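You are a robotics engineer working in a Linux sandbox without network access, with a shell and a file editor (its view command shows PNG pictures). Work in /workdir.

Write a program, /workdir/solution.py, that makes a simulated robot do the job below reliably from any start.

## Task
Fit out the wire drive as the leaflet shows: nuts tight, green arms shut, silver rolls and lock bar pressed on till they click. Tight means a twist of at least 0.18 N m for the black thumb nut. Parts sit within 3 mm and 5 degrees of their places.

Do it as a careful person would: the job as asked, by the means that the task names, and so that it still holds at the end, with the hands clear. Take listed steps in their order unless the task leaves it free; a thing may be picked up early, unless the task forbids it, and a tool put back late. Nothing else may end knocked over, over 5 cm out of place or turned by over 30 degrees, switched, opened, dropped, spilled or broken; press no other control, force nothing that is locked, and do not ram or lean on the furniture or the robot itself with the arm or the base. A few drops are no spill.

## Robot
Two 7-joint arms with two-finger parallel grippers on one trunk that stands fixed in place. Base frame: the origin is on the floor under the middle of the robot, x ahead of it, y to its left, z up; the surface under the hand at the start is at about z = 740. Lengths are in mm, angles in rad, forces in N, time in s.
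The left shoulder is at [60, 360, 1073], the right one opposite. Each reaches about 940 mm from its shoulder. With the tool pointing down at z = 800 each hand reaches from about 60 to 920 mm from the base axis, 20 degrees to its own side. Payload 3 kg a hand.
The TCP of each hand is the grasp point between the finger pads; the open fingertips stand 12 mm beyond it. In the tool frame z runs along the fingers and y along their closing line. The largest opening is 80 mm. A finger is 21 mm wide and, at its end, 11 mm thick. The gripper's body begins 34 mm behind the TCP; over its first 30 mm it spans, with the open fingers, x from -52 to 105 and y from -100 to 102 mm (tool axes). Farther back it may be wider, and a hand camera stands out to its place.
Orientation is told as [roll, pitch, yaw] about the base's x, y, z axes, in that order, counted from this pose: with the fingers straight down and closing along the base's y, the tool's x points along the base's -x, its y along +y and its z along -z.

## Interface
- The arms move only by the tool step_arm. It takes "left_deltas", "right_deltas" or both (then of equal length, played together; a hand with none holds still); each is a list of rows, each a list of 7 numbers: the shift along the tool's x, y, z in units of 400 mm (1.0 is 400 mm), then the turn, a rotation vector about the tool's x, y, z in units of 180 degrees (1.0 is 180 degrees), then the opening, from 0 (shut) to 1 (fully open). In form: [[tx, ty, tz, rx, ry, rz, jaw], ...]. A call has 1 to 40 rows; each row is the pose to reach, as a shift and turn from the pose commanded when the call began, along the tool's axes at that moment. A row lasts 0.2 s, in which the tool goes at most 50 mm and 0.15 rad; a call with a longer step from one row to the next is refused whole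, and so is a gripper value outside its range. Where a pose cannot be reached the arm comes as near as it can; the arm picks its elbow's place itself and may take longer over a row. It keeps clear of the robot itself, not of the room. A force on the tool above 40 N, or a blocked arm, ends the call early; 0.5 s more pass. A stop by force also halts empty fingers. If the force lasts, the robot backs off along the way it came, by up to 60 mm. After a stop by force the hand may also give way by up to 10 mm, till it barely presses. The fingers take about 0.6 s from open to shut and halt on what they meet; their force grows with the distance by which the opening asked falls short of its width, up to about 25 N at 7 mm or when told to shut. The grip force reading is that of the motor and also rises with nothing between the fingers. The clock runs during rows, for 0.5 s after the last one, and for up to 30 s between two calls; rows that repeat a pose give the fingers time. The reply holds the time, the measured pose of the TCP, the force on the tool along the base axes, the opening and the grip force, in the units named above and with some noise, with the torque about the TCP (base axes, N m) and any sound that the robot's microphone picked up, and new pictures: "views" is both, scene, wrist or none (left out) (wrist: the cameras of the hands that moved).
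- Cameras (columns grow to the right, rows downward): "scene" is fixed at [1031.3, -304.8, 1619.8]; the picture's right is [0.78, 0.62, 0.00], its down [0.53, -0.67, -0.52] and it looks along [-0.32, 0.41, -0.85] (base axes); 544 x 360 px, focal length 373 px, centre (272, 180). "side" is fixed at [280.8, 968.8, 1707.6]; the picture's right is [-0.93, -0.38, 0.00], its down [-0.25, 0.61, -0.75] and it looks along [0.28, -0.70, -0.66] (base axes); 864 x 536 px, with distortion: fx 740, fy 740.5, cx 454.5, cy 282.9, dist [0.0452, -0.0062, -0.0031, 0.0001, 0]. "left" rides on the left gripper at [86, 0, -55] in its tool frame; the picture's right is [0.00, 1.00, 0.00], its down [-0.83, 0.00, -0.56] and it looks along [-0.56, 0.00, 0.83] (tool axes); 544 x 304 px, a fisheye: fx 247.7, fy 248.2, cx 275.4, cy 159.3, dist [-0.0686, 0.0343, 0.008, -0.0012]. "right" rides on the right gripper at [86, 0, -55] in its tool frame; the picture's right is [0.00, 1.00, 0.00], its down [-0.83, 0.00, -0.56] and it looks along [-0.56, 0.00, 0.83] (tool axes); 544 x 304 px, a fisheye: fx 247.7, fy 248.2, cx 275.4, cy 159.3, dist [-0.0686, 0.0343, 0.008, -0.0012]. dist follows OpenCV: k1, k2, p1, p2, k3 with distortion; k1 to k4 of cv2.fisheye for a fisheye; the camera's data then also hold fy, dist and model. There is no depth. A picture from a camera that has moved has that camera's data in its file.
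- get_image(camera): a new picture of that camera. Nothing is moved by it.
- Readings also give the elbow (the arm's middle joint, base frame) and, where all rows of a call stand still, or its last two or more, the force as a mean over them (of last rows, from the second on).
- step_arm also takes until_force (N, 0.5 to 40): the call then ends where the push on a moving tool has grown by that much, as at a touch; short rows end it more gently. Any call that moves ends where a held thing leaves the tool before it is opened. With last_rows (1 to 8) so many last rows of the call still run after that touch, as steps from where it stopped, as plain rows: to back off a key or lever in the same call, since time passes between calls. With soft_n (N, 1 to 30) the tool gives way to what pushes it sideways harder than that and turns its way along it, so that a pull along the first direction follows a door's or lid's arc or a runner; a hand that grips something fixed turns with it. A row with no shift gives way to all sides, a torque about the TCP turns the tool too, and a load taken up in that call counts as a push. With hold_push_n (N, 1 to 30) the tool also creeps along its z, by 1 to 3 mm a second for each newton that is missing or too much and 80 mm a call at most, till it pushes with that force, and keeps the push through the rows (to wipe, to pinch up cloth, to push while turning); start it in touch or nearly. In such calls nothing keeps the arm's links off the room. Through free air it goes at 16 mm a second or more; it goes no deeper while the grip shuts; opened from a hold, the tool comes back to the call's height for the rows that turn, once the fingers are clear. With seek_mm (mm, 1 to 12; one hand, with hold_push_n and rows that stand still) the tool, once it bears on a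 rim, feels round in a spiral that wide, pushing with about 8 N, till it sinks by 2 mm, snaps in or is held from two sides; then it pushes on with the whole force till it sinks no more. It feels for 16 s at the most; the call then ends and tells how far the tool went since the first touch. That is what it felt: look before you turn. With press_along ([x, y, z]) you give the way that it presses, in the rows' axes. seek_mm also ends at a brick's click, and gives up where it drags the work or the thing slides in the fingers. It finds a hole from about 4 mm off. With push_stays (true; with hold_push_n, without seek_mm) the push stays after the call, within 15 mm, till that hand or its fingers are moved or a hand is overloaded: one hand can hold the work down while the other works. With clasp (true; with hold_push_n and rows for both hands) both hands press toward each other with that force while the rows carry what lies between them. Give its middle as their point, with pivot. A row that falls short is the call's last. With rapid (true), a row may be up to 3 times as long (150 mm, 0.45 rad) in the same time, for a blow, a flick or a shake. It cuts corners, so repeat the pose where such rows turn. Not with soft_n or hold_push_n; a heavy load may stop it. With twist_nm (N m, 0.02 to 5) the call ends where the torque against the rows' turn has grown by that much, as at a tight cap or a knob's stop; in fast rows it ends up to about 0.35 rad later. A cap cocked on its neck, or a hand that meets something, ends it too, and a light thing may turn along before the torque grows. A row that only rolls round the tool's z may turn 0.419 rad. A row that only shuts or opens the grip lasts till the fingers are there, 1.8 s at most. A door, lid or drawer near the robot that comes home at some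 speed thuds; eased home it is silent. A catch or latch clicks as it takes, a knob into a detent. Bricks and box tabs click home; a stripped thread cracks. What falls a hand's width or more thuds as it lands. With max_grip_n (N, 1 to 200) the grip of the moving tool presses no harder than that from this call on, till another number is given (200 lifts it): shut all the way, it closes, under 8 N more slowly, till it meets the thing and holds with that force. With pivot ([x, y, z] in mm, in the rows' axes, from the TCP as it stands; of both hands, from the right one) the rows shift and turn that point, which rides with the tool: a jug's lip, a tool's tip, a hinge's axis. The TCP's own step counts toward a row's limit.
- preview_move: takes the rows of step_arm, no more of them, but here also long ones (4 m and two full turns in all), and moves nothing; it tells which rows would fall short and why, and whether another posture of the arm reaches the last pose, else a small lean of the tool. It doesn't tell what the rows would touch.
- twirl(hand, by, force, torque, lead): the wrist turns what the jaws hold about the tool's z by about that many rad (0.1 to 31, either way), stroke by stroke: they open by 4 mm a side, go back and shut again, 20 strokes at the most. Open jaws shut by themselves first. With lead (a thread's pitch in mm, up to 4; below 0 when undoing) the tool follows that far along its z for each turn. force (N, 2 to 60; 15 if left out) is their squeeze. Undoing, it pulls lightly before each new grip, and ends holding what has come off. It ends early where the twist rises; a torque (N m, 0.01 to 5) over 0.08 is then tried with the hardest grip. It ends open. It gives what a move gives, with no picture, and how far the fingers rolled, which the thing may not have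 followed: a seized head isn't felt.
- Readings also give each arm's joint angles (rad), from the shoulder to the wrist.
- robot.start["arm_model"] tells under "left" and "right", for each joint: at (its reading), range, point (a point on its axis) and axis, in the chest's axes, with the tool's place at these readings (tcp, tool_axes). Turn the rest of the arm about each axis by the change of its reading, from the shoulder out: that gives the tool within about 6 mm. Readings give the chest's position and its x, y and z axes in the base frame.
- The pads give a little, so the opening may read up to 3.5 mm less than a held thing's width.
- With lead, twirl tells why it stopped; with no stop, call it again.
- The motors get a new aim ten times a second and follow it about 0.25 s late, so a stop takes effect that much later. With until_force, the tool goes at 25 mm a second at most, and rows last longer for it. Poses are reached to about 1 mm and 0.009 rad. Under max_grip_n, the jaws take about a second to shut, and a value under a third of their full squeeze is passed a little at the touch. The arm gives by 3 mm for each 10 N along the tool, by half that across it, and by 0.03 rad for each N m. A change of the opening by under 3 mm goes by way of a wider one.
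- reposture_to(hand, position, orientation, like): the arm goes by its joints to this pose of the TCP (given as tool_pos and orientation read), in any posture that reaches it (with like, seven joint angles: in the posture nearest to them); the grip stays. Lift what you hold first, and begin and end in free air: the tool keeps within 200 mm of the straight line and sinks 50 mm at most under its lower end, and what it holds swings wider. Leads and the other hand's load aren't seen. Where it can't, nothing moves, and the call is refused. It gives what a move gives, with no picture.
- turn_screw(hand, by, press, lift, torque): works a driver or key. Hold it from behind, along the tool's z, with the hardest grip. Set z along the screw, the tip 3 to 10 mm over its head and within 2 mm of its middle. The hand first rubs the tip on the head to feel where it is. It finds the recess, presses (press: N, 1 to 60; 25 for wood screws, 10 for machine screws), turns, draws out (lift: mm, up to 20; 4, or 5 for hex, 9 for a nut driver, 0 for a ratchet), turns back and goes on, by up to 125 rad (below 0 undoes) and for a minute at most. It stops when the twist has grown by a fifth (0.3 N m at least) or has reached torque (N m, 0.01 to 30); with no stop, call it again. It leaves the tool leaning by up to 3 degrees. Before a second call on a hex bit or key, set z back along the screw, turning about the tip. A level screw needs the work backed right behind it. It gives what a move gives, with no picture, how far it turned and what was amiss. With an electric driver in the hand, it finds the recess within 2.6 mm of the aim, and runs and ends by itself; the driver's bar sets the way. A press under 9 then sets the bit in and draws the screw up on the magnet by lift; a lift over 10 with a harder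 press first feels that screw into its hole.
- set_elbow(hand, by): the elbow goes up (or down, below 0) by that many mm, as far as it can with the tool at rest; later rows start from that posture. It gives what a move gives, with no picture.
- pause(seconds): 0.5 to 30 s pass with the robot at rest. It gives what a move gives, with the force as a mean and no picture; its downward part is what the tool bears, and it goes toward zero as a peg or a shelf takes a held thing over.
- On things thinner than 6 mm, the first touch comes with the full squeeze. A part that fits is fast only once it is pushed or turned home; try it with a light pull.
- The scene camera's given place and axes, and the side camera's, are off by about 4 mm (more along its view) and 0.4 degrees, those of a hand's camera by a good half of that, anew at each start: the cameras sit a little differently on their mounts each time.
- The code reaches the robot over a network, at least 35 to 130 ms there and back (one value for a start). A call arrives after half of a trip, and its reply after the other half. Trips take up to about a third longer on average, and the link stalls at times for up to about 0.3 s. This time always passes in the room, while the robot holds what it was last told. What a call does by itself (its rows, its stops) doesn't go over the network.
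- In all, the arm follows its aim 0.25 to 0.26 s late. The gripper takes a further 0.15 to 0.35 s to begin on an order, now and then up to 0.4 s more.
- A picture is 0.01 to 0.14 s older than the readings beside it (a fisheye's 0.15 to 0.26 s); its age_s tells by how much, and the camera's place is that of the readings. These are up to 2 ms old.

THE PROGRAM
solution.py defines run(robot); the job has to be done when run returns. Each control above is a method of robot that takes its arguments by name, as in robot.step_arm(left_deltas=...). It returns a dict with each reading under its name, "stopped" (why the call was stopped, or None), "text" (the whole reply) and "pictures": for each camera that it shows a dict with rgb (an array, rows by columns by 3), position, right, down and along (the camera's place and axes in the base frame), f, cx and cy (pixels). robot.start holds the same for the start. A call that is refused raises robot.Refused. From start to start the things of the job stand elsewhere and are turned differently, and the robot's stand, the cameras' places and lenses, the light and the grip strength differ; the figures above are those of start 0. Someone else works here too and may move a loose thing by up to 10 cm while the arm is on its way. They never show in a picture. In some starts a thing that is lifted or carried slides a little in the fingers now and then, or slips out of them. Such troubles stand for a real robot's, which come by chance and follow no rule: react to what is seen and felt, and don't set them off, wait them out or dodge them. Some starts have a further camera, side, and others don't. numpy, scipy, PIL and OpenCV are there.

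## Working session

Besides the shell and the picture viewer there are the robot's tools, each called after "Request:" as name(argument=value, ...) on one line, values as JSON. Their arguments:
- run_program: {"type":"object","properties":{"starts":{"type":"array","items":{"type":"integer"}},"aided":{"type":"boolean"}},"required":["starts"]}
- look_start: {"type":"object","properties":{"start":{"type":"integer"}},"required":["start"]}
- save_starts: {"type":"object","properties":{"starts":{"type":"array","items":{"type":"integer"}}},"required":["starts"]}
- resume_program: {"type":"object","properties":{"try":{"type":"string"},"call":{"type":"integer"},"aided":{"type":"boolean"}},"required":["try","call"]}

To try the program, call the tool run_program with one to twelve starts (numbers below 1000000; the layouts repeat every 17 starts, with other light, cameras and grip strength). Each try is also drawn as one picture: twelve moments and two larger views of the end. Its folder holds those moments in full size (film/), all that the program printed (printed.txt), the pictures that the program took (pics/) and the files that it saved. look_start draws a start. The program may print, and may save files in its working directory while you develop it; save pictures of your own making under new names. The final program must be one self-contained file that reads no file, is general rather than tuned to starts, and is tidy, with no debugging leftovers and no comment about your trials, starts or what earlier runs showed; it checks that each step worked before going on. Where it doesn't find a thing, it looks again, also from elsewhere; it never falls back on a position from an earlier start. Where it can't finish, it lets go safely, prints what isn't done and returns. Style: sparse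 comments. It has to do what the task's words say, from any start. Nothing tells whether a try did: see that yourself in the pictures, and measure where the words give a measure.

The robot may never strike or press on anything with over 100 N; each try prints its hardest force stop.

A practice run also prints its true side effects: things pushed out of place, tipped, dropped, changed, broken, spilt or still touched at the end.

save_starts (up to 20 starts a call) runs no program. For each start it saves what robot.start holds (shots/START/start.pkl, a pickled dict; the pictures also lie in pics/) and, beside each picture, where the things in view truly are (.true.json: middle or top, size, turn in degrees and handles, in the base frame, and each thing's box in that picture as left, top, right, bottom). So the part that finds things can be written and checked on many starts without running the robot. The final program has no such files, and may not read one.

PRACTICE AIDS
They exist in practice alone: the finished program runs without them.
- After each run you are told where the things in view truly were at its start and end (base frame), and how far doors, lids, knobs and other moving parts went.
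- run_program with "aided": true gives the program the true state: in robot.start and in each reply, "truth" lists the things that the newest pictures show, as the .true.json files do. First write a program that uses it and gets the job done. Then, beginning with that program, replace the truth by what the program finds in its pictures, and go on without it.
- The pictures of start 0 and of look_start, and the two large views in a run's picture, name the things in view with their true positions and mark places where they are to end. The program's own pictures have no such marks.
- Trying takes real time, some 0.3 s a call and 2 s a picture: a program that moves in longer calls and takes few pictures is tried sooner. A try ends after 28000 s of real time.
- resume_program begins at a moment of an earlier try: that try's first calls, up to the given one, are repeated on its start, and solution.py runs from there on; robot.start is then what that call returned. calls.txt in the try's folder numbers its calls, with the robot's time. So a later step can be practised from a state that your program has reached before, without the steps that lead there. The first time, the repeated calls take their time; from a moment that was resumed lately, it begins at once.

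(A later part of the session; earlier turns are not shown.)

```bash
cd /workdir && ls && ls old src && cat mk.sh && wc -l src/*.py && cat dev.py 2>/dev/null | head -120
```

```text
G2.pkl
O.pkl
P.pkl
__pycache__
base.pkl
base.txt
base_exp.py
cam.py
cases
collect.py
cs
cs.py
dev.py
drops.py
e.py
e60.py
e62.py
ed.py
exp.py
geo.py
geo4.py
lg.sh
lib2.py
mk.sh
mke.sh
o0.txt
o1.txt
old
p424.pkl
pics
r1.pkl
r2.pkl
r3.pkl
r3.txt
r4.pkl
rp.py
runs
sh.py
sh2.py
shots
solution.py
spots.pkl
src
start0
t1.py
t10.py
t11.py
t12.py
t13.py
t14.py
t15.py
t16.py
t17.py
t18.py
t19.py
t2.py
t20.py
t21.py
t22.py
t23.py
t24.py
t25.py
t26.py
t27.py
t28.py
t29.py
t3.py
t30.py
t31.py
t32.py
t33.py
t34.py
t35.py
t36.py
t37.py
t38.py
t39.py
t4.py
t40.py
t41.py
t42.py
t43.py
t44.py
t45.py
t46.py
t47.py
t48.py
t49.py
t5.py
t50.py
t51.py
t52.py
t53.py
t54.py
t55.py
t56.py
t57.py
t58.py
t59.py
t6.py
t61.py
t63.py
t64.py
t65.py
t66.py
t67.py
t68.py
t7.py
t8.py
t9.py
un.py
v
vt.py
old:
G.pkl
final_039.py
final_040.py
final_041.py
final_049.py
final_050.py
geo2.py
geo3.py
geo5.py
lib0.py
lib1.py
src_028
src_033
src_038
src_041
src_045
src_049
src_050
src_before_recovery

src:
a_shapes.py
b_vision.py
c_scene.py
c_stray.py
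d_hand.py
e_job.py
#!/bin/sh
# mk.sh [final]
cd /workdir
cat src/*.py > solution.py
[ "$1" = final ] || cat dev.py >> solution.py
python3 -m py_compile solution.py && wc -l solution.py
  314 src/a_shapes.py
  230 src/b_vision.py
  280 src/c_scene.py
  174 src/c_stray.py
  216 src/d_hand.py
  595 src/e_job.py
 1809 total


# ======== development harness ========
import pickle, time, traceback
np.set_printoptions(precision=1, suppress=True, linewidth=220)
NAMES = {'gold drive roll': GOLD, 'black thumb nut': NUT, 'blue wire guide': BLUE, 'yellow wire guide': YELLOW, 'white wire guide': WHITE, 'silver pressure roll': SILVER, 'red lock bar': BAR}
_SKIP = ('time_s', 'left_', 'right_', 'chest', 'left joints', 'right joints', 'stops so far', 'stopped in')
RNG = np.random.default_rng(); N_INJECT = 3; FRACTION = (0.0, 0.9)
_W = np.array([0.3, 0.6, 0.3, 0.6, 0.4, 2, 1.2, 2, 1.2, 1.2]); INJECT = [SEATS[i].label for i in sorted(RNG.choice(10, N_INJECT, replace=False, p=_W / _W.sum()))]
LOG = []; CTX = ['']; JOB = []; LINES = []
import builtins, io
def print(*a, **k):
    b = io.StringIO(); builtins.print(*a, file=b); LINES.append(b.getvalue())
    if str(a[0]).startswith(('Not ', 'Traceback', '!!', 'The grasp', 'The wire', 'The blue', 'The white', 'The yellow')): builtins.print(*a)
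import inspect, copy
def _where():
    return '>'.join(f.function for f in inspect.stack()[::-1] if f.function not in ('run', '_run', 'do', 'play', '_where', 'call', 'wrapped', '<module>', '<listcomp>') and f.filename == __file__)
def _things(o):
    t = o.get('truth') or []
    return t['things'] if isinstance(t, dict) else t
class Spy:
    def __init__(s, r): s.r = r; s.start = r.start; s.Refused = r.Refused; s.n = 0
    def __getattr__(s, name):
        def call(**kw):
            o = getattr(s.r, name)(**kw); s.n += 1
            h = 'right' if 'right_deltas' in kw or kw.get('hand') == 'right' else 'left'
            w = _where()
            opt = {k: v for k, v in kw.items() if 'deltas' not in k and k != 'hand'}
            if h + '_tool_pos' in o:
                print(f"#{s.n} {o['time_s']:.0f} {h[0]} {w} {opt or ''} p{o[h+'_tool_pos']} o{o[h+'_orientation']} j{o[h+'_opening']} F{o[h+'_wrist_force']} E{o[h+'_elbow'][2]:.0f}" + (f" T{o[h+'_ft_torque'][2]}" if 'turn_hard' in w else ''), (o['stopped'] or '')[:110], [l[:150] for l in o['text'].split('\n') if not l.startswith(_SKIP)] or '')
            if 'leant' in o.get('text', ''): print('!! LEANT', s.n, w[-40:], [l for l in o['text'].split('\n') if 'leant' in l], o.get(h + '_joint angles'))
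            if o.get('pictures') and h in o['pictures'] and h + '_orientation' in o:
                job = JOB[0]; hand = getattr(job, h); r, p, y = o[h + '_orientation']
                tool = frame(*o[h + '_tool_pos'], y, p, r) @ TOOL_DOWN
                sc = job.scene
                LOG.append(dict(n=s.n, where=w, hand=h, pic=o['pictures'][h], tool=tool, opening=o[h + '_opening'], truth=_things(o), mount=hand.camera.mount, tint=hand.camera.bench_tint,
                                load=hand.load and (hand.load.kind.name, hand.load.pose), drive=sc.drive, arms=dict(sc.arm_angles), fitted=[q.label for q in sc.fitted], ctx=CTX[0]))
                if hand.load:
                    est = (tool @ hand.load.pose)[:3, 3]
                    for t in _things(o):
                        if NAMES.get(t['name']) is hand.load.kind and length(est - t['centre']) < 25:
                            d = tool[:3, :3].T @ (t['centre'] - est)
                            print('!! SLID %d' % s.n if length(d) > 2.6 or t['tilt'] > 3 else '   HELD', t['name'], 'off(tool)', d, 'tilt', t['tilt'])
            if JOB and getattr(JOB[0], h).load and o.get('stopped') and 'force' not in o['stopped'] and 'twist' not in o['stopped'] and 'torque grew' not in o['stopped'] and 'sank' not in o['stopped'] and name == 'step_arm':
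                print('!! EVENT', s.n, w[-40:], np.round(o[h + '_tool_pos']), o['stopped'][:70], [(t['name'], t['centre'], t.get('yaw'), t.get('tilt')) for t in _things(s.r.get_image(camera='scene')) if NAMES.get(t['name']) is getattr(JOB[0], h).load.kind])
            return o
        return call
def _wrap(cls, name, after):
    f = getattr(cls, name)
    def wrapped(self, *a, **k):
        r = f(self, *a, **k); after(self, r, *a); return r
    setattr(cls, name, wrapped)
def _noted(sc, found, view):
    T = [t for e in LOG if np.allclose(e['tool'], view.tool) for t in e['truth']]
    out = []
    for p in found:
        c = [t for t in T if NAMES.get(t['name']) is p.kind and length(p.centre - t['centre']) < 15]
        out.append(f"{p.kind.name.split()[0]} {p.centre[:2]} s{p.score:.2f}" + ((f" e{p.centre[:2] - c[0]['centre'][:2]}" + ('' if p.kind.round else f" {np.degrees(wrap(heading(p.pose[:3,0])-np.radians(c[0]['yaw']),PI)):.0f}d")) if c else ' ?' if T else ''))
    print('   SAW', ' | '.join(out))
_wrap(Scene, 'note', _noted)
_wrap(Scene, 'fit_drive', lambda sc, r, views, *a: print('   DRIVE', np.round(sc.drive[:3, 3], 2).tolist(), round(heading(sc.drive[:3, 0]), 4), {k: round(float(np.degrees(v)), 1) for k, v in sc.arm_angles.items()}, 'share %.2f' % r, 'mount', np.round(views[0].camera.mount[:3, 3], 2).tolist()))
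_fs = fit_stray
def fit_stray(scene, views, kind, spot):
    p = _fs(scene, views, kind, spot)
    T = [t for t in LOG[-1]['truth'] + LOG[-2]['truth'] + LOG[-3]['truth'] if NAMES.get(t['name']) is kind and length(p.centre - t['centre']) < 30]
    print('!! EX' if p.score > 0.3 and (not T or length(p.centre - T[0]['centre']) > 3 or p.score < 0.6) else '   EX', LOG[-1]['n'], kind.name.split()[0], '%d %d %d' % tuple(p.centre), 't%.0f' % np.degrees(np.arccos(np.clip(p.pose[2, 2], -1, 1))), 's%.2f' % p.score, ('e%.0f t%d' % (length(p.centre - T[0]['centre']), T[0]['tilt'])) if T else '?')
    return p
_sl = find_slide
def find_slide(*a):
    r = _sl(*a); print('   LOAD', r); return r
_wrap(Job, 'sits', lambda job, r, seat: print('   SITS' if r else '!! NOT SITTING', seat.label))
_fit = Job.fit
def fit(self, seat):
    CTX[0] = seat.label; print('== FIT', seat.label); return _fit(self, seat)
Job.fit = fit
_ins = Job.insert
MODES = {'over'}; FLIP = ['lock bar']; DONE = set()
def insert(self, seat):
    load = self.left.load
    if 'yaw' in MODES and not seat.kind.round and seat not in DONE:
        load.pose = load.pose @ frame(yaw=PI)
    if 'flip' in MODES and seat.label in FLIP and seat not in DONE:
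        DONE.add(seat); load.pose = load.pose @ frame(roll=PI); load.tumbled = True; print('!! FLIP', self.robot.n, seat.label); return False
    if INJECT and seat.label == INJECT[0]:
        INJECT.pop(0); hand = self.left; goal = self.seating_stance(seat); H = self.scene.heights()
        for _ in range(500):
            xy = hand.stance[:2] + RNG.uniform(*FRACTION) * (goal[:2] - hand.stance[:2])
            st = stance_at(*xy, 800, hand.stance[3] + RNG.uniform(-1.5, 1.5), RNG.choice([-0.5, 0.6, 0.9, 1.1]), RNG.uniform(-0.5, 0.5))
            if 'over' in MODES:
                way = hand.stance[:2] - goal[:2]
                st = stance_at(*(goal[:2] + RNG.uniform(0, 110) * way / length(way)), 800, goal[3] + RNG.uniform(-0.3, 0.3))
            st[2] += max(0, 15 - hand.clearance(H, st))
            if hand.reaches(st, 20) and -3.5 < st[3] < 2.5: break
        self.go(hand, st); load, hand.load = hand.load, None
        print('!! INJECT', self.robot.n, seat.label, st.round(1))
        hand.set_jaw(hand.opening + 8)
        raise Dropped(load.kind, hand.lifted_at, hand.tool[:3, 3])
    return _ins(self, seat)
Job.insert = insert
_rc = Job.recheck
def recheck(self, seat):
    if 'knock' in MODES and 'k' not in DONE:
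        DONE.add('k'); victim = GUIDE_SEATS[RNG.integers(3)]; hand = self.left
        st = raised(self.over_drive(*victim.place, victim.hand_yaw), 12); hand.jaw = 22
        self.go(hand, raised(st, 30)); hand.move(st, step=4, until_force=6); hand.set_jaw(0); hand.rise(10.5)
        hand.move(hand.stance + stance_at(0, RNG.choice([-1, 1]) * RNG.uniform(1.5, 3), 0), step=2); hand.set_jaw(22); hand.rise(40, views='wrist')
        print('!! KNOCK', self.robot.n, [(t['name'], t['centre'], t['tilt']) for t in LOG[-1]['truth'] if NAMES.get(t['name']) is victim.kind])
    return _rc(self, seat)
Job.recheck = recheck
_th = Job.turn_hard
def turn_hard(self):
    hand = self.left
    def nutyaw(): return [t['yaw'] for t in _things(self.robot.r.get_image(camera='left')) if NAMES.get(t['name']) is NUT and length(hand.tool[:2, 3] - t['centre'][:2]) < 9] if 'torque' in MODES else ''
    y0 = nutyaw(); r = _th(self)
    print('   TWIST', r, 'grip', hand.reply['left_gripper_force'], y0, nutyaw(), hand.sounds if 'crack' in hand.sounds else ''); return r
Job.turn_hard = turn_hard
_sd = Job.set_down
def set_down(self, hand):
    k = hand.load.kind; _sd(self, hand); p = self.scene.loose[-1]
    print('!! SET' if p.tumbled else '   SET', self.robot.n, hand.name[0], k.name.split()[0], '%d %d' % tuple(p.centre[:2]), 't%.0f' % np.degrees(np.arccos(np.clip(p.pose[2, 2], -1, 1))))
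```

```bash
cd /workdir && ./mk.sh final && awk 'length>120' solution.py | wc -l && cat src/d_hand.py && diff -r old/src_050 src | head -300
```

```text
1809 solution.py
0


# ---------------------------------------------------------------- the arms

def finger_points(opening):
    tips = lattice((-10.5, -5, 0, 5, 10.5), (0, 4, 8, 12), (12,))
    edges = lattice((-10.5, 0, 10.5), (0, 6, 12), (6, 0, -8))
    flare = np.vstack([lattice((-10.5, -5, 0, 5, 10.5), (12 + out,), (-3 - out,)) for out in (4, 8, 13)])
    one = np.vstack([tips, edges, flare]) + [0, opening / 2, 0]
    return np.vstack([one, one * [1, -1, 1]])


def body_points():
    palm = lattice(range(-18, 19, 6), range(-84, 85, 6), (-22.5,))
    body = lattice((-28, -14, 0, 14, 28), range(-99, 100, 6), (-33,))
    mounts = lattice((*range(-50, -29, 7), *range(35, 106, 7)), range(-30, 31, 6), (-33,))
    mounts[:, 2] -= 0.7 * np.maximum(mounts[:, 0] - 75, 0)
    back = lattice((-52,), range(-96, 97, 12), (-50, -65, -85))
    wrist = lattice((-55, 55), range(-96, 97, 24), (-110, -160, -210))
    return np.vstack([palm, body, mounts, back, wrist])


BODY_POINTS = body_points()
HOUSING_POINTS = lattice((-45, -15, 15, 45), (-45, -15, 15, 45), (0, 45, 90, 130))


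class Hand:
    UPPER_ARM, FOREARM, WRIST_LENGTH, WRIST_OFFSET = 326.6, 392.8, 207, 88

    def __init__(self, robot, name):
        self.robot, self.name = robot, name
        self.side = 1 if name == 'left' else -1
        model = robot.start['arm_model'][name]
        self.shoulder = np.add(robot.start['chest position'], model['point'][0])
        self.joint_ranges = model['range']
        self.sounds = ''
        self.read(robot.start)
        self.aim = self.tool
        self.jaw = min(80.0, self.opening)
        self.camera = Camera(robot.start['pictures'][name], self.tool)
        self.load = self.lifted_at = None

    def read(self, reply):
        self.reply, self.stopped = reply, reply['stopped'] or ''
        roll, pitch, yaw = reply[self.name + '_orientation']
        self.tool = frame(*reply[self.name + '_tool_pos'], yaw, pitch, roll) @ TOOL_DOWN
        self.opening = max(0.0, reply[self.name + '_opening'])
        self.force = np.array(reply[self.name + '_wrist_force'])
        self.torque = np.array(reply[self.name + '_ft_torque'])
        self.last_joint = reply[self.name + '_joint angles'][6]
        self.sounds += ''.join(line for line in reply.get('text', '').splitlines() if line.startswith('heard'))

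    @property
    def stance(self):
        """The commanded pose, with the yaw counted on from the wrist's angle."""
        position = self.aim[:3, 3]
        yaw, pitch, roll = Rotation.from_matrix((self.aim @ TOOL_DOWN)[:3, :3]).as_euler('ZYX')
        rough = heading(position - self.shoulder) + self.side * self.last_joint
        return stance_at(*position, rough + wrap(yaw - rough), pitch, roll)

    def wrist(self, stance, forearm=None):
        """The wrist's centre as seen from the shoulder, and the way from there to the tool's axis."""
        along = tool_frame(stance)[:3, 2]
        flange = stance[:3] - self.WRIST_LENGTH * along - self.shoulder
        forearm = flange if forearm is None else forearm
        outward = forearm - along * (forearm @ along)
        outward /= np.copysign(length(outward), outward @ flange)
        return flange - self.WRIST_OFFSET * outward, outward

    def forearm_slope(self, wrist):
        span = length(wrist)
        cosine = (self.FOREARM ** 2 + span ** 2 - self.UPPER_ARM ** 2) / (2 * self.FOREARM * span)
        return np.arcsin(wrist[2] / span) - np.arccos(min(cosine, 1)) - 0.21

    def housing(self, stance):
        """Points of the wrist's housing, which stands out to one side; a straight wrist may swing it lower."""
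        along = tool_frame(stance)[:3, 2]
        wrist, _ = self.wrist(stance)
        for _ in range(3):
            forearm = frame(yaw=heading(wrist), pitch=-self.forearm_slope(wrist))[:3, 0]
            wrist, outward = self.wrist(stance, forearm)
        axes = [along, outward, self.side * np.cross(along, outward)]
        swing = 18 + 150 * max(0.7 - np.arccos(forearm @ along), 0) * length(along[:2])
        return self.shoulder + wrist + HOUSING_POINTS @ axes - [0, 0, swing]

    def reaches(self, stance, spare=2):
        """Checks the arm's length and the two wrist joints, with the elbow up."""
        across, _, along = tool_frame(stance)[:3, :3].T
        wrist, outward = self.wrist(stance)
        if not 220 < length(wrist) < self.UPPER_ARM + self.FOREARM - spare:
            return False
        bend = self.forearm_slope(wrist) - np.arctan2(along[2], along[:2] @ wrist[:2] / length(wrist[:2]))
        rough = stance[3] - heading(wrist)
        twist = rough + wrap(np.arctan2(np.cross(outward, across) @ along, -outward @ across) - rough)
        low, high = self.joint_ranges[6]
        return bend > self.joint_ranges[5][0] + 0.1 and low + 0.2 < self.side * twist < high - 0.25

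    def play(self, stances, **options):
        """Runs one row for each stance; tells whether all of them ran."""
        for first in range(0, len(stances), 24):
            goals = [tool_frame(stance) for stance in stances[first:first + 24]]
            steps = [inverse(self.aim) @ goal for goal in goals]
            rows = [np.r_[step[:3, 3] / 400, rotation_vector(step) / PI, self.jaw / 80].tolist()
                    for step in steps]
            extra = {key: value for key, value in options.items()
                     if key != 'views' or first + 24 >= len(stances)}
            self.read(self.robot.step_arm(**{self.name + '_deltas': rows}, **extra))
            error = inverse(goals[-1]) @ self.tool
            arrived = not self.stopped and length(error[:3, 3]) < 3 and length(rotation_vector(error)) < 0.03
            if arrived and 'hold_push_n' not in options:
                self.aim = goals[-1] @ nudge(0.2 * error[:3, 3], 0.2 * rotation_vector(error))
            else:
                self.aim = self.tool
            if self.load and self.opening < 6:
                kind, self.load = self.load.kind, None
                raise Dropped(kind, self.lifted_at, self.tool[:3, 3])
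            if not arrived:
                return False
        return True

    def move(self, *waypoints, step=40, **options):
        """Goes through the stances in straight lines, easing into each."""
        stances, here = [], self.stance
        for goal in map(np.asarray, waypoints):
            change = goal - here
            count = int(np.ceil(max(length(change[:3]) / step, length(change[3:]) / 0.12, 1e-6)))
            shares = np.arange(1, count + 1) / count
            if step > 10 and length(change[:3]) > 12:
                shares = np.r_[shares[:-1], 1 - 0.4 / count, 1 - 0.1 / count, 1]
            stances += [here + change * share for share in shares]
            here = goal
        if 'views' in options:
            stances.append(here)
        return self.play(stances, **options)

    def stay(self, rows, **options):
        return self.play([self.stance] * rows, **options)

    def set_jaw(self, opening, **options):
        self.jaw = float(np.clip(opening, 0, 80))
        self.stay(3, **options)

    def rise(self, height, step=4, **options):
        return self.move(raised(self.stance, height), step=step, **options)

    def descend(self, stance):
        """Feels its way down to the stance; a touch just short of it will do."""
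        for _ in range(2):
            if self.move(stance, step=2.5, until_force=6) or self.stopped:
                break
        return length(self.tool[:3, 3] - stance[:3]) < 3

    def press(self, force, rows=4, **options):
        """Pushes along the fingers, then takes the strain off."""
        self.stay(rows, hold_push_n=force, **options)
        self.rise(np.clip(0.3 * self.force[2], 0.1, 5))
        self.aim = self.tool

    def view(self):
        """The picture of the last call, or else a new one."""
        if self.name not in self.reply.get('pictures', {}):
            self.stay(1, views='wrist')
        return View(self.camera, self.reply['pictures'][self.name]['rgb'], self.tool, self.opening)

    def clearance(self, heights, stance, opening=None, wide=True):
        """How far the hand is above all that lies under it: as it is now, or empty at this opening."""
        tool = tool_frame(stance)
        groups = [(apply(tool, finger_points(opening or max(self.jaw, self.opening))), 0),
                  (apply(tool, BODY_POINTS), 1), (self.housing(stance), 1)]
        if self.load and not opening:
            groups.append((apply(tool @ self.load.pose, self.load.kind.filling), 0))
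        return min((points[:, 2] - map_value(heights[margin + wide], points)).min() for points, margin in groups)

    def drawn_in(self, stance, reach=740):
        out = stance[:2] - self.shoulder[:2]
        return np.r_[self.shoulder[:2] + out * min(1, reach / length(out)), stance[2:]]

    def route(self, start, goal):
        """Corners of a way that stays in reach: leaning tools are drawn in before they turn."""
        if all(self.reaches(stance, 0) for stance in np.linspace(start, goal, 12)[1:-1]):
            return [start, goal]
        first, last = self.drawn_in(start), self.drawn_in(goal)
        upright = [stance_at(*corner[:3], self.side * min(self.side * corner[3], 2.1)) for corner in (first, last)]
        return [start, first, *upright, last, goal]

    def way_to(self, goal, heights):
        """Up, across above everything on the way, and down to the goal."""
        start = self.stance
        if length(goal[:2] - start[:2]) < 6 and length(goal[3:] - start[3:]) < 0.05:
            return [goal]
        corners = self.route(start, goal)
        level = -np.inf
        for here, there in zip(corners, corners[1:]):
            count = 2 + int(length(there[:2] - here[:2]) / 6 + length(there[3:] - here[3:]) / 0.06)
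            for stance in np.linspace(here, there, count):
                level = max(level, stance[2] + 9 - self.clearance(heights, stance))
        lifted = [np.r_[corner[:2], max(corner[2], level), corner[3:]] for corner in corners]
        way = [start, *lifted, goal]
        return [there for here, there in zip(way, way[1:]) if length(there - here) > 0.01]

    def lift_elbow(self):
        self.read(self.robot.set_elbow(hand=self.name, by=250))
        self.aim = self.tool

    def travel(self, goal, heights, **options):
        if abs(goal[4]) > 0.5:
            # The elbow drifts down by itself, and a leaning tool leaves no room for that.
            self.rise(10)
            self.lift_elbow()
            self.move(*self.way_to(raised(goal, 30), heights))
            self.lift_elbow()
        for _ in range(2):
            arrived = self.move(*self.way_to(goal, heights), **options)
            if arrived or self.stopped:
                break
        return arrived
diff -r old/src_050/b_vision.py src/b_vision.py
69a70,74
>     @cached_property
>     def casts(self):
>         """How yellowish and how greenish each pixel is."""
>         return np.log(cv2.GaussianBlur(self.image, (0, 0), 1.2) + 3) @ [[0.5, -1], [0.5, 1], [-1, 0]]
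> 
diff -r old/src_050/c_scene.py src/c_scene.py
127,128c127,128
<     def heights(self, without=None):
<         """Height maps with the obstacles widened by 2.5, 5 and 10 mm."""
---
>     def heights(self, without=None, margins=(1, 2, 4)):
>         """Height maps with the obstacles widened by so many cells."""
133c133
<         return [grow(grid, cells) for cells in (1, 2, 4)]
---
>         return [grow(grid, cells) for cells in margins]
diff -r old/src_050/c_stray.py src/c_stray.py
20a21,30
> def pale_on_plate(view, greys, bare):
>     """Lit or shaded, a pale part is warmer in tint than the plate; returns that mask, shade and green cast."""
>     light = view.image.mean(2)
>     shade = light / np.median(light[bare])
>     warm, green = np.moveaxis(view.casts - np.percentile(view.casts[bare], 40, 0), 2, 0)
>     creamy = (warm > np.where(shade < 0.5, 0.09, 0.04)) & (green < 0.1) & (shade > 0.25)
>     shiny = (light > 240) | (shade > 1.5) & (grow(ndimage.binary_opening(creamy, iterations=2), 8) > 0)
>     return ndimage.binary_opening(greys & (creamy | shiny)), shade, green
> 
> 
24a35,37
>         def covered(bodies, margin=2):
>             return grow(view.cover(bodies), margin) > 0
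> 
27,29c40,42
<         drive = grow(view.cover(scene.drive_bodies()), 2) > 0
<         plate = (view.cover([(DRIVE[:1], scene.drive)]) > 0) & view.clear
<         known = grow(view.cover([part.body for part in scene.parts()] + scene.leaflet), 2) > 0
---
>         parts, arms = [part.body for part in scene.parts()], scene.drive_bodies()[1:]
>         drive, known = covered(scene.drive_bodies()), covered(parts + scene.leaflet)
>         plate = covered([(DRIVE[:1], scene.drive)], 0) & view.clear
32,33c45
<         bench = light[masks['bench']]
<         lit = np.median(bench if bench.size else light)
---
>         lit = np.median(light[masks['bench']] if masks['bench'].any() else light)
35,39c47,52
<         grey = np.median(light[plate]) if plate.any() else 0
<         masks['dark'] &= ~drive | plate & (light < 0.5 * grey)
<         masks['pale'] &= ~drive | plate & (light > 1.3 * grey)
<         fittings = (grow(view.cover([(DRIVE[3:], scene.drive)]), 1) > 0) & (kind.colour == 'pale')
<         against = np.where(plate, -0.6, np.where(drive, -0.2, -1.0))
---
>         greys = plate & (masks['pale'] | masks['dark'])
>         pale, shade, green = pale_on_plate(view, greys, greys & ~known if (greys & ~known).any() else view.clear)
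>         masks['pale'] = masks['pale'] & ~drive | pale
>         masks['dark'] &= ~drive | plate & (shade < 0.5)
>         twins = covered([part.body for part in scene.parts() if part.kind.colour == kind.colour] + scene.leaflet)
>         favour, against = 1.0 * ~(beyond | twins), np.where(plate, -0.6, np.where(drive, -0.2, -1.0))
41,42c54,60
<             # In the hand's shadow a pale part looks dark.
<             against[masks['dark'] & ~drive & ~beyond] = 0
---
>             metal = [(DRIVE[3:], scene.drive)] + [(shapes[-3:], pose) for shapes, pose in arms]
>             favour[covered(metal, 3) & ~covered(parts, 0)] *= 0.3
>             favour[known & (shade < 1.1)] = 0
>             # It may look dark in the hand's shadow, and green beside an arm.
>             against[masks['dark'] & ~drive & ~beyond | plate & ((shade < 0.25) | (green > 0.1) & ~covered(arms))] = 0
>         elif kind not in (BAR, BLUE):
>             favour[known] = 0
44,45c62,63
<             # Bare metal mirrors the plate, or darkly the bench.
<             against[drive & (light > 0.7 * grey) & ~masks['green'] & ~masks['bench']] = 0
---
>             # Bare metal mirrors what is round it.
>             against[drive & ~plate & (shade > 0.7) & ~masks['bench']] = 0
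47,48c65
<         favour, counted = (1 - 0.7 * fittings) * ~beyond, view.clear & ~known
<         self.weights = {colour: np.float32(np.where(masks[colour], favour, against) * counted)
---
>         self.weights = {colour: np.float32(np.where(masks[colour], favour, against * ~known) * view.clear)
119c136,137
<         return Part(kind, pose, (total / max(area, 1) + share) / 2 + bonus - overlap, tumbled=True)
---
>         afloat = 0.15 * (depths.max() < -6)
>         return Part(kind, pose, (total / max(area, 1) + share) / 2 + bonus - overlap - afloat, tumbled=True)
diff -r old/src_050/d_hand.py src/d_hand.py
145a146,152
>     def descend(self, stance):
>         """Feels its way down to the stance; a touch just short of it will do."""
>         for _ in range(2):
>             if self.move(stance, step=2.5, until_force=6) or self.stopped:
>                 break
>         return length(self.tool[:3, 3] - stance[:3]) < 3
> 
diff -r old/src_050/e_job.py src/e_job.py
92,93c92,95
<         shifts = [0] + [side * shift for side in (1, -1) for shift in (max(end - 9, 5), end + 3)[:2 - kind.round]]
<         for pitch, shift, lift in itertools.product(LANDING_PITCHES[::4], shifts, (-8, -2, 3, 6.5)):
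---
>         near = max(end - 9, 5)
>         offsets = (near, near + 3)[:2 - firm] if kind.round else (near, end + 3)
>         shifts = [0] + [side * offset for side in (1, -1) for offset in offsets]
>         for pitch, shift, lift in itertools.product(LANDING_PITCHES[::4], shifts, (-8, -2, 3, 6.5 if firm else 7.3)):
104c106
<             if hold > 6 and apply(held, kind.corners)[:, 2].min() > -19:
---
>             if hold > (6 if firm else 4) and apply(held, kind.corners)[:, 2].min() > -19:
285,287c287,289
<         heights = self.scene.heights(without=part)
<         grasps = (self.plan_grasp(part, heights, freedom) for freedom in range(0 if part.upright else 2, 4))
<         return next(filter(None, grasps), None)
---
>         roomy, tight = self.scene.heights(part), self.scene.heights(part, margins=(0, 1, 2))
>         tries = [(roomy, freedom) for freedom in range(0 if part.upright else 2, 4)] + [(tight, 3)]
>         return next(filter(None, (self.plan_grasp(part, *terms) for terms in tries)), None)
339,340c341
<         held = (self.go(hand, raised(grasp.stance, max(20, top + 20 - grasp.stance[2])))
<                 and hand.move(grasp.stance, step=2.5, until_force=6))
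---
>         held = self.go(hand, raised(grasp.stance, max(20, top + 20 - grasp.stance[2]))) and hand.descend(grasp.stance)
```

```bash
cd /workdir && cat src/e_job.py | head -330
```

```text
# ---------------------------------------------------------------- planning grasps

TIP_GAP = 3.2
LANDING_PITCHES = np.arange(-0.9, 1.2, 0.025)
LANDING_UPS = np.array([tool_frame(stance_at(0, 0, 0, 0, pitch))[2, :3] for pitch in LANDING_PITCHES])
LANDING_FLOORS = (LANDING_UPS @ np.vstack([finger_points(0), BODY_POINTS]).T).min(1)


@dataclass(eq=False)
class Grasp:
    hand: Hand
    stance: np.ndarray
    final: bool
    cost: float
    opening: float = 0.0

    def resembles(self, other):
        own, theirs = tool_frame(self.stance), tool_frame(other.stance)
        return length(own[:2, 3] - theirs[:2, 3]) < 8 and np.abs((own * theirs)[:3, 1:3].sum(0)).min() > 0.955


def squared(part, closing, width=None):
    """The part's pose once pads closing along this line have turned it square, and that turn."""
    local = closing @ part.pose[:3, :3]
    faces = np.eye(3) * np.copysign(1, local)
    if part.kind.round:
        faces[:2] = (local * [1, 1, 0] + 1e-9) / length(local[:2] + 1e-9)
    misfit = 0 if width is None else np.abs(np.subtract(part.kind.size, width)) / 4
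    turn = turn_between(part.pose[:3, :3] @ faces[np.argmax(faces @ local - misfit)], closing)
    return turned(part.pose, 0, turn), length(turn)


def gripped(part, hand, final):
    """The part's pose in the shut hand, squared or caught by its corners; None if the opening fits neither."""
    closing = hand.tool[:3, 1]
    poses = [squared(part, closing)[0]] if final else [squared(part, closing, hand.opening + 1)[0], part.pose]
    for pose in poses:
        if -4 < hand.opening - np.ptp(apply(pose, part.kind.corners) @ closing) < 2.5:
            held = inverse(hand.tool) @ pose
            held[1, 3] = 0
            return held
    return None


def landing(kind, held):
    """How a held part is best set down: what it then lacks of upright, the pitch and the TCP's height."""
    heights = -(LANDING_UPS @ apply(held, kind.corners).T).min(1)
    turns, tilts = kind.attitude(LANDING_UPS @ held[:3, :3])
    lacks = turns + 3.5 * tilts + 5 * np.maximum(1.3 - LANDING_FLOORS - heights, 0)
    best = np.argmin(lacks)
    return lacks[best], LANDING_PITCHES[best], heights[best]


def upright_options(part, leaning):
    """Yields stances with their awkwardness; a part can be fitted from a grasp of 0."""
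    kind = part.kind
    if kind.round:
        turns = [(yaw, 0) for yaw in np.arange(-PI, PI, PI / 18)]
    else:
        skews = np.arange(-7, 8) * 0.12 if kind is BAR else np.arange(-5, 7) * PI / 12
        turns = [(heading(-part.pose[:3, 0]) + skew + PI * reverse,
                  min(1.5 * abs(skew), 0.1 + 1.5 * (PI / 2 - abs(skew))) + 0.01 * reverse)
                 for skew in skews for reverse in (0, 1)]
    shifts = (0, -24, 24) if kind is BAR else (0,)
    # A silver roll is held off centre, which keeps the fingers clear of the guides' holders.
    ahead = 3 if kind is SILVER else 0
    leans = [(0, 0, 0)]
    if leaning:
        leans = itertools.product((-0.56, -0.46, -0.35, -0.2, -0.1, 0, 0.1, 0.2, 0.35, 0.5, 0.65, 0.8, 0.95, 1.1),
                                  np.arange(-3, 4) * 0.15, (0, 4))
    for (pitch, roll, lift), (yaw, skewed), shift in itertools.product(leans, turns, shifts):
        if abs(roll) < kind.size[2] / 70:
            centre = apply(part.pose, (shift, 0, 0)) + [0, 0, kind.grip_height + lift]
            awkward = abs(pitch) + 1.5 * abs(roll) + lift / 20 + abs(shift) / 80 + skewed
            for hand_yaw in yaw + 2 * PI * np.arange(-1, 2):
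                yield stance_at(*centre + frame(yaw=hand_yaw)[:3, 0] * ahead, hand_yaw, pitch, roll), awkward


def free_options(part, bench, firm):
    """Yields stances for a part in any pose; leaning the other way to set it down rights it."""
    kind, rolls = part.kind, (0,) if firm else (-0.4, -0.2, 0, 0.2, 0.4)
    first = heading(max(part.pose[:3, :3].T[2 * kind.round:], key=lambda axis: length(axis[:2])))
    for yaw, roll in itertools.product(first + np.arange(0, 2 * PI, PI / 12), rolls):
        forward, closing, _ = frame(yaw=yaw)[:3, :3].T
        pose, skew = squared(part, closing)
        if skew > 0.6:
            continue
        core = apply(pose, kind.core(closing @ pose[:3, :3], firm))
        end, width = np.ptp(core @ forward) / 2, np.ptp(apply(pose, kind.corners) @ closing)
        near = max(end - 9, 5)
        offsets = (near, near + 3)[:2 - firm] if kind.round else (near, end + 3)
        shifts = [0] + [side * offset for side in (1, -1) for offset in offsets]
        for pitch, shift, lift in itertools.product(LANDING_PITCHES[::4], shifts, (-8, -2, 3, 6.5 if firm else 7.3)):
            stance = stance_at(*(core.mean(0) + shift * forward)[:2], core[:, 2].max() + lift, yaw, pitch)
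            lowest = (bench + TIP_GAP + 12 * np.cos(pitch) + 10.5 * abs(np.sin(pitch))
                      + (width / 2 + 16) * abs(np.sin(roll)))
            if stance[2] < lowest - 5:
                continue
            stance[2] = max(stance[2], lowest)
            held = inverse(tool_frame(stance)) @ pose
            x, _, z = apply(inverse(tool_frame(stance)), core).T
            padded = np.c_[x, z][(np.abs(x) < 9.5) & (z > -8) & (z < 11 - width / 2 * abs(np.sin(roll)))]
            hold = 3.5 * length(padded.std(0)) if len(padded) else 0
            if hold > (6 if firm else 4) and apply(held, kind.corners)[:, 2].min() > -19:
                awkward = 1 + 2 * landing(kind, held)[0] + 1.5 * skew + 0.1 * abs(pitch) + abs(roll) + 5 / hold
                for whole_turns in (-2, -1, 0):
                    yield stance + stance_at(0, 0, 0, 2 * PI * whole_turns, 0, roll), awkward


def fit_fingers(grasp, part, bench):
    """Sets the grasp's opening and keeps its tips off the bench; tells whether the pads get a hold."""
    body = apply(part.pose, part.kind.filling)
    sweep = apply(inverse(tool_frame(grasp.stance)), np.vstack([body - [0, 0, t] for t in (0, 6, 12, 18)]))
    between = sweep[(np.abs(sweep[:, 0]) < 14) & (sweep[:, 2] < 14)]
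    grasp.opening = min(80.0, 2 * np.abs(between[:, 1]).max(initial=0) + 14)
    lowest = apply(tool_frame(grasp.stance), finger_points(grasp.opening))[:, 2].min()
    grasp.stance[2] += max(0, bench + TIP_GAP - lowest)
    tips = apply(tool_frame(grasp.stance), lattice((0,), np.array([-0.5, 0.5]) * part.kind.size[1], (12,)))
    return grasp.opening < 80 and (tips[:, 2].max() < body[:, 2].max() - 4.5 or not part.upright)


def shuts_freely(grasp, part, heights):
    """Whether the part is all that the fingers meet as they shut."""
    closing = tool_frame(grasp.stance)[:3, 1]
    width = np.ptp(apply(squared(part, closing)[0], part.kind.corners) @ closing)
    return all(grasp.hand.clearance(heights, grasp.stance, opening, wide=False) > 1
               for opening in np.arange(width + 2, grasp.opening - 6, 12))


# ---------------------------------------------------------------- the job

class Job:
    def __init__(self, robot):
        self.robot = robot
        self.left, self.right = Hand(robot, 'left'), Hand(robot, 'right')
        self.scene = Scene(bench=740.0)
        self.failed_grasps = []

    # ---- looking

    def over_drive(self, x, y, z, yaw=0.0, pitch=0.0):
        drive = self.scene.drive
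        return stance_at(*apply(drive, (x, y, z)), heading(drive[:3, 0]) + yaw, pitch)

    def parking(self, hand):
        return stance_at(430, hand.side * 520, self.scene.bench + 260)

    def park(self, hand):
        if length(hand.stance[:3] - self.parking(hand)[:3]) > 30:
            hand.travel(self.parking(hand), self.scene.heights())

    def go(self, hand, stance, **options):
        """Travels to the stance, with the other hand out of the way."""
        self.park(self.right if hand is self.left else self.left)
        return hand.travel(stance, self.scene.heights(), **options)

    def look_from(self, hand, stance):
        lacking = 10 - hand.clearance(self.scene.heights(), stance)
        self.go(hand, raised(stance, max(lacking, 0)), views='wrist')
        return hand.view()

    def find_drive(self):
        scene, left = self.scene, self.left
        self.right.move(self.parking(self.right))
        for x, y in ((640, 80), (560, 330), (560, -120), (480, 80), (700, 330)):
            left.move(stance_at(x, y, scene.bench + 270), views='wrist')
            view = left.view()
            if scene.spot_drive(view) and scene.fit_drive([view], (6, 4, 2), place=True) > 0.5:
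                break
            scene.drive = left.camera.bench_tint = None
        else:
            raise GiveUp('the drive was not found')
        scene.note(view)
        stances = [(-10, 0, 115, 1.2, 0), (-50, 0, 130, 0, -0.35), (-80, 0, 110, 0, 0.35),
                   (-20, 30, 105, -PI / 2, 0), (-40, 10, 120, -2.7, -0.2)]
        views = [view] + [self.look_from(left, self.over_drive(*stance)) for stance in stances]
        if scene.fit_drive(views, (8, 5, 3, 2, 2), place=True, mount=True) < 0.6:
            raise GiveUp('the drive could not be measured')
        scene.loose, scene.paper_edge = [], scene.paper_edge[:0]
        for view in views:
            scene.note(view)

    def lookouts(self):
        places = [(-130, 250), (10, 250), (-130, -200), (0, -200), (0, -370), (-130, -370),
                  (-230, 30), (-130, 420), (10, 420)]
        stances = [self.over_drive(x, y, 160) for x, y in places]
        stances += [self.over_drive(x, side * 260, 150, -side * PI / 2) for side in (1, -1) for x in (-120, 20)]
        stances += [self.over_drive(20, 60, 130, yaw) for yaw in (-1.2, 1.2)]
        stances += [self.over_drive(-130, y, 140, -2.8) for y in (0, 250)]
        return [(self.left if stance[1] > 0 else self.right, stance) for stance in stances]

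    def lookouts_over(self, spot, height=150):
        hand = self.left if spot[1] > -40 else self.right
        return [(hand, hand.drawn_in(stance_at(*spot[:2], self.scene.bench + height, hand.side * yaw), 770))
                for yaw in (0, -1.1, -2.2, -3.3, 1.2)]

    def search(self, lookouts, found):
        """Looks from one place after another until found() holds."""
        for hand, stance in lookouts:
            if not found() and hand.reaches(stance):
                self.scene.note(self.look_from(hand, stance))

    def survey(self):
        scene, lookouts = self.scene, self.lookouts
        self.find_drive()
        self.search(lookouts()[:2], lambda: False)
        view = self.look_from(self.right, self.over_drive(-70, -40, 130, 0.6))
        scene.fit_drive([view], (10, 6, 3, 2), mount=True)
        self.search(lookouts()[2:4], lambda: False)
        self.search(lookouts()[4:], lambda: all(scene.missing(kind) <= 0 for kind in KINDS))

    def look_round(self, kind, spot, expected=None):
        scene = self.scene
        height = map_value(scene.heights(without=expected)[2], spot) - scene.bench + 55 + 0.6 * max(kind.size)
        views = []
        for hand, stance in self.lookouts_over(spot, height):
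            if hand.reaches(stance):
                hand.jaw = 80
                views.append(self.look_from(hand, stance))
        return views

    def examine(self, kind, spot, expected=None, views=None):
        """Looks at a spot from all round; returns the part that lies there, in whatever pose."""
        scene, views = self.scene, views or self.look_round(kind, spot, expected)
        scene.loose = [part for part in scene.loose if part is not expected]
        part = fit_stray(scene, views, kind, spot) if len(views) > 1 else None
        if part and part.score > 0.36 and map_value(grow(scene.extent(), 2), part.centre):
            part.orient_like(expected.pose if expected else scene.drive @ frame(yaw=PI / 2))
            scene.loose = best_apart([part] + scene.loose)
            return part
        return None

    def hunt(self, kind, lookouts):
        """Examines whatever has the kind's colour and isn't accounted for; keeps the best match."""
        scene, tried, found = self.scene, [], []

        def convinced():
            return any(part.score > 0.55 for part in found)

        for hand, stance in lookouts:
            if hand.reaches(stance) and not convinced():
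                for spot in Evidence(scene, self.look_from(hand, stance), kind).spots(scene):
                    if all(length(spot - old) > 30 for old in tried) and not convinced():
                        tried.append(spot)
                        found += filter(None, [self.examine(kind, spot)])
        found.sort(key=lambda part: -part.score)
        scene.loose = [part for part in scene.loose if part not in found[1:]]
        return bool(found)

    def find_fallen(self, fall):
        for hand in (self.left, self.right):
            hand.rise(max(self.scene.bench + 160 - hand.stance[2], 0), step=10)
            hand.jaw = 80
        near = [lookout for spot in fall.way for lookout in self.lookouts_over(spot, 160)[:2]]
        self.hunt(fall.kind, near + self.lookouts())

    # ---- fetching

    def plan_grasp(self, part, heights, freedom):
        """The best grasp; freedom 0 allows only one to fit the part from, 1 to 3 ever more awkward ones."""
        options = []
        for stance, awkward in (upright_options(part, leaning=freedom == 1) if freedom < 2
                                else free_options(part, self.scene.bench, firm=freedom == 2)):
            for hand in (self.left, self.right):
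                final = hand is self.left and awkward == 0
                if -3.8 < hand.side * stance[3] < 2.7 and (final or freedom):
                    cost = awkward + (0 if final else 1) + 0.03 * abs(stance[3] + hand.side * 0.8)
                    options.append(Grasp(hand, stance.copy(), final, cost))
        best = None
        for grasp in sorted(options, key=lambda grasp: grasp.cost):
            if best and grasp.cost >= best.cost:
                break
            if not (grasp.hand.reaches(grasp.stance) and not any(map(grasp.resembles, self.failed_grasps))
                    and fit_fingers(grasp, part, self.scene.bench) and shuts_freely(grasp, part, heights)):
                continue
            for spare, wide, extra in ((0, True, 0), (0, False, 0.2), (6, False, 0.5)):
                if grasp.hand.clearance(heights, grasp.stance, grasp.opening - spare, wide) > 1:
                    grasp.opening -= spare
                    grasp.cost += extra
                    best = grasp if not best or grasp.cost < best.cost else best
                    break
        return best

    def grasp_for(self, part):
        roomy, tight = self.scene.heights(part), self.scene.heights(part, margins=(0, 1, 2))
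        tries = [(roomy, freedom) for freedom in range(0 if part.upright else 2, 4)] + [(tight, 3)]
        return next(filter(None, (self.plan_grasp(part, *terms) for terms in tries)), None)

    def confirm(self, part, grasp):
        """Looks at the part from close by; returns it anew if it lies where it was last seen."""
        scene = self.scene
        if part.tumbled:
            return self.examine(part.kind, part.centre, expected=part)
        grasp.hand.jaw = grasp.opening
        hover = raised(grasp.stance, 20)
        hover[:3] -= 45 * tool_frame(hover)[:3, 2]
        around = self.lookouts_over(part.centre)
        for hand, stance in [(grasp.hand, hover)] + around:
            for new in scene.note(self.look_from(hand, stance)):
                if new.overlaps(part) or part.overlaps(new):
                    new.orient_like(part.pose)
                    scene.loose = [old for old in scene.loose if not old.overlaps(new)] + [new]
                    return new if new.kind is part.kind and length(new.centre - part.centre) < 3.5 else None
            if part not in scene.loose:
                break
        scene.loose = [old for old in scene.loose if old is not part]
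        self.search(around, lambda: scene.missing(part.kind) <= 0)
        return None

    def fetch(self, seat):
        """Ends with a part for the seat held squarely in the upright left hand."""
        kind = seat.kind

        def plans():
            return [(part, planned(part)) for part in self.scene.loose if part.kind is kind and planned(part)]

        for _ in range(20):
            if seat.clicks and self.scene.drive_clear():
                self.shut_arms()
            planned = cache(self.grasp_for)
            self.search(self.lookouts(), plans)
            if not plans():
                if self.hunt(kind, self.lookouts()):
                    continue
                raise GiveUp(f'no {kind.name} was found within reach')
            part = self.confirm(*min(plans(), key=lambda plan: (not plan[0].tumbled, plan[1].cost - plan[0].score)))
            grasp = part and self.grasp_for(part)
            if grasp and self.pick(part, grasp):
```

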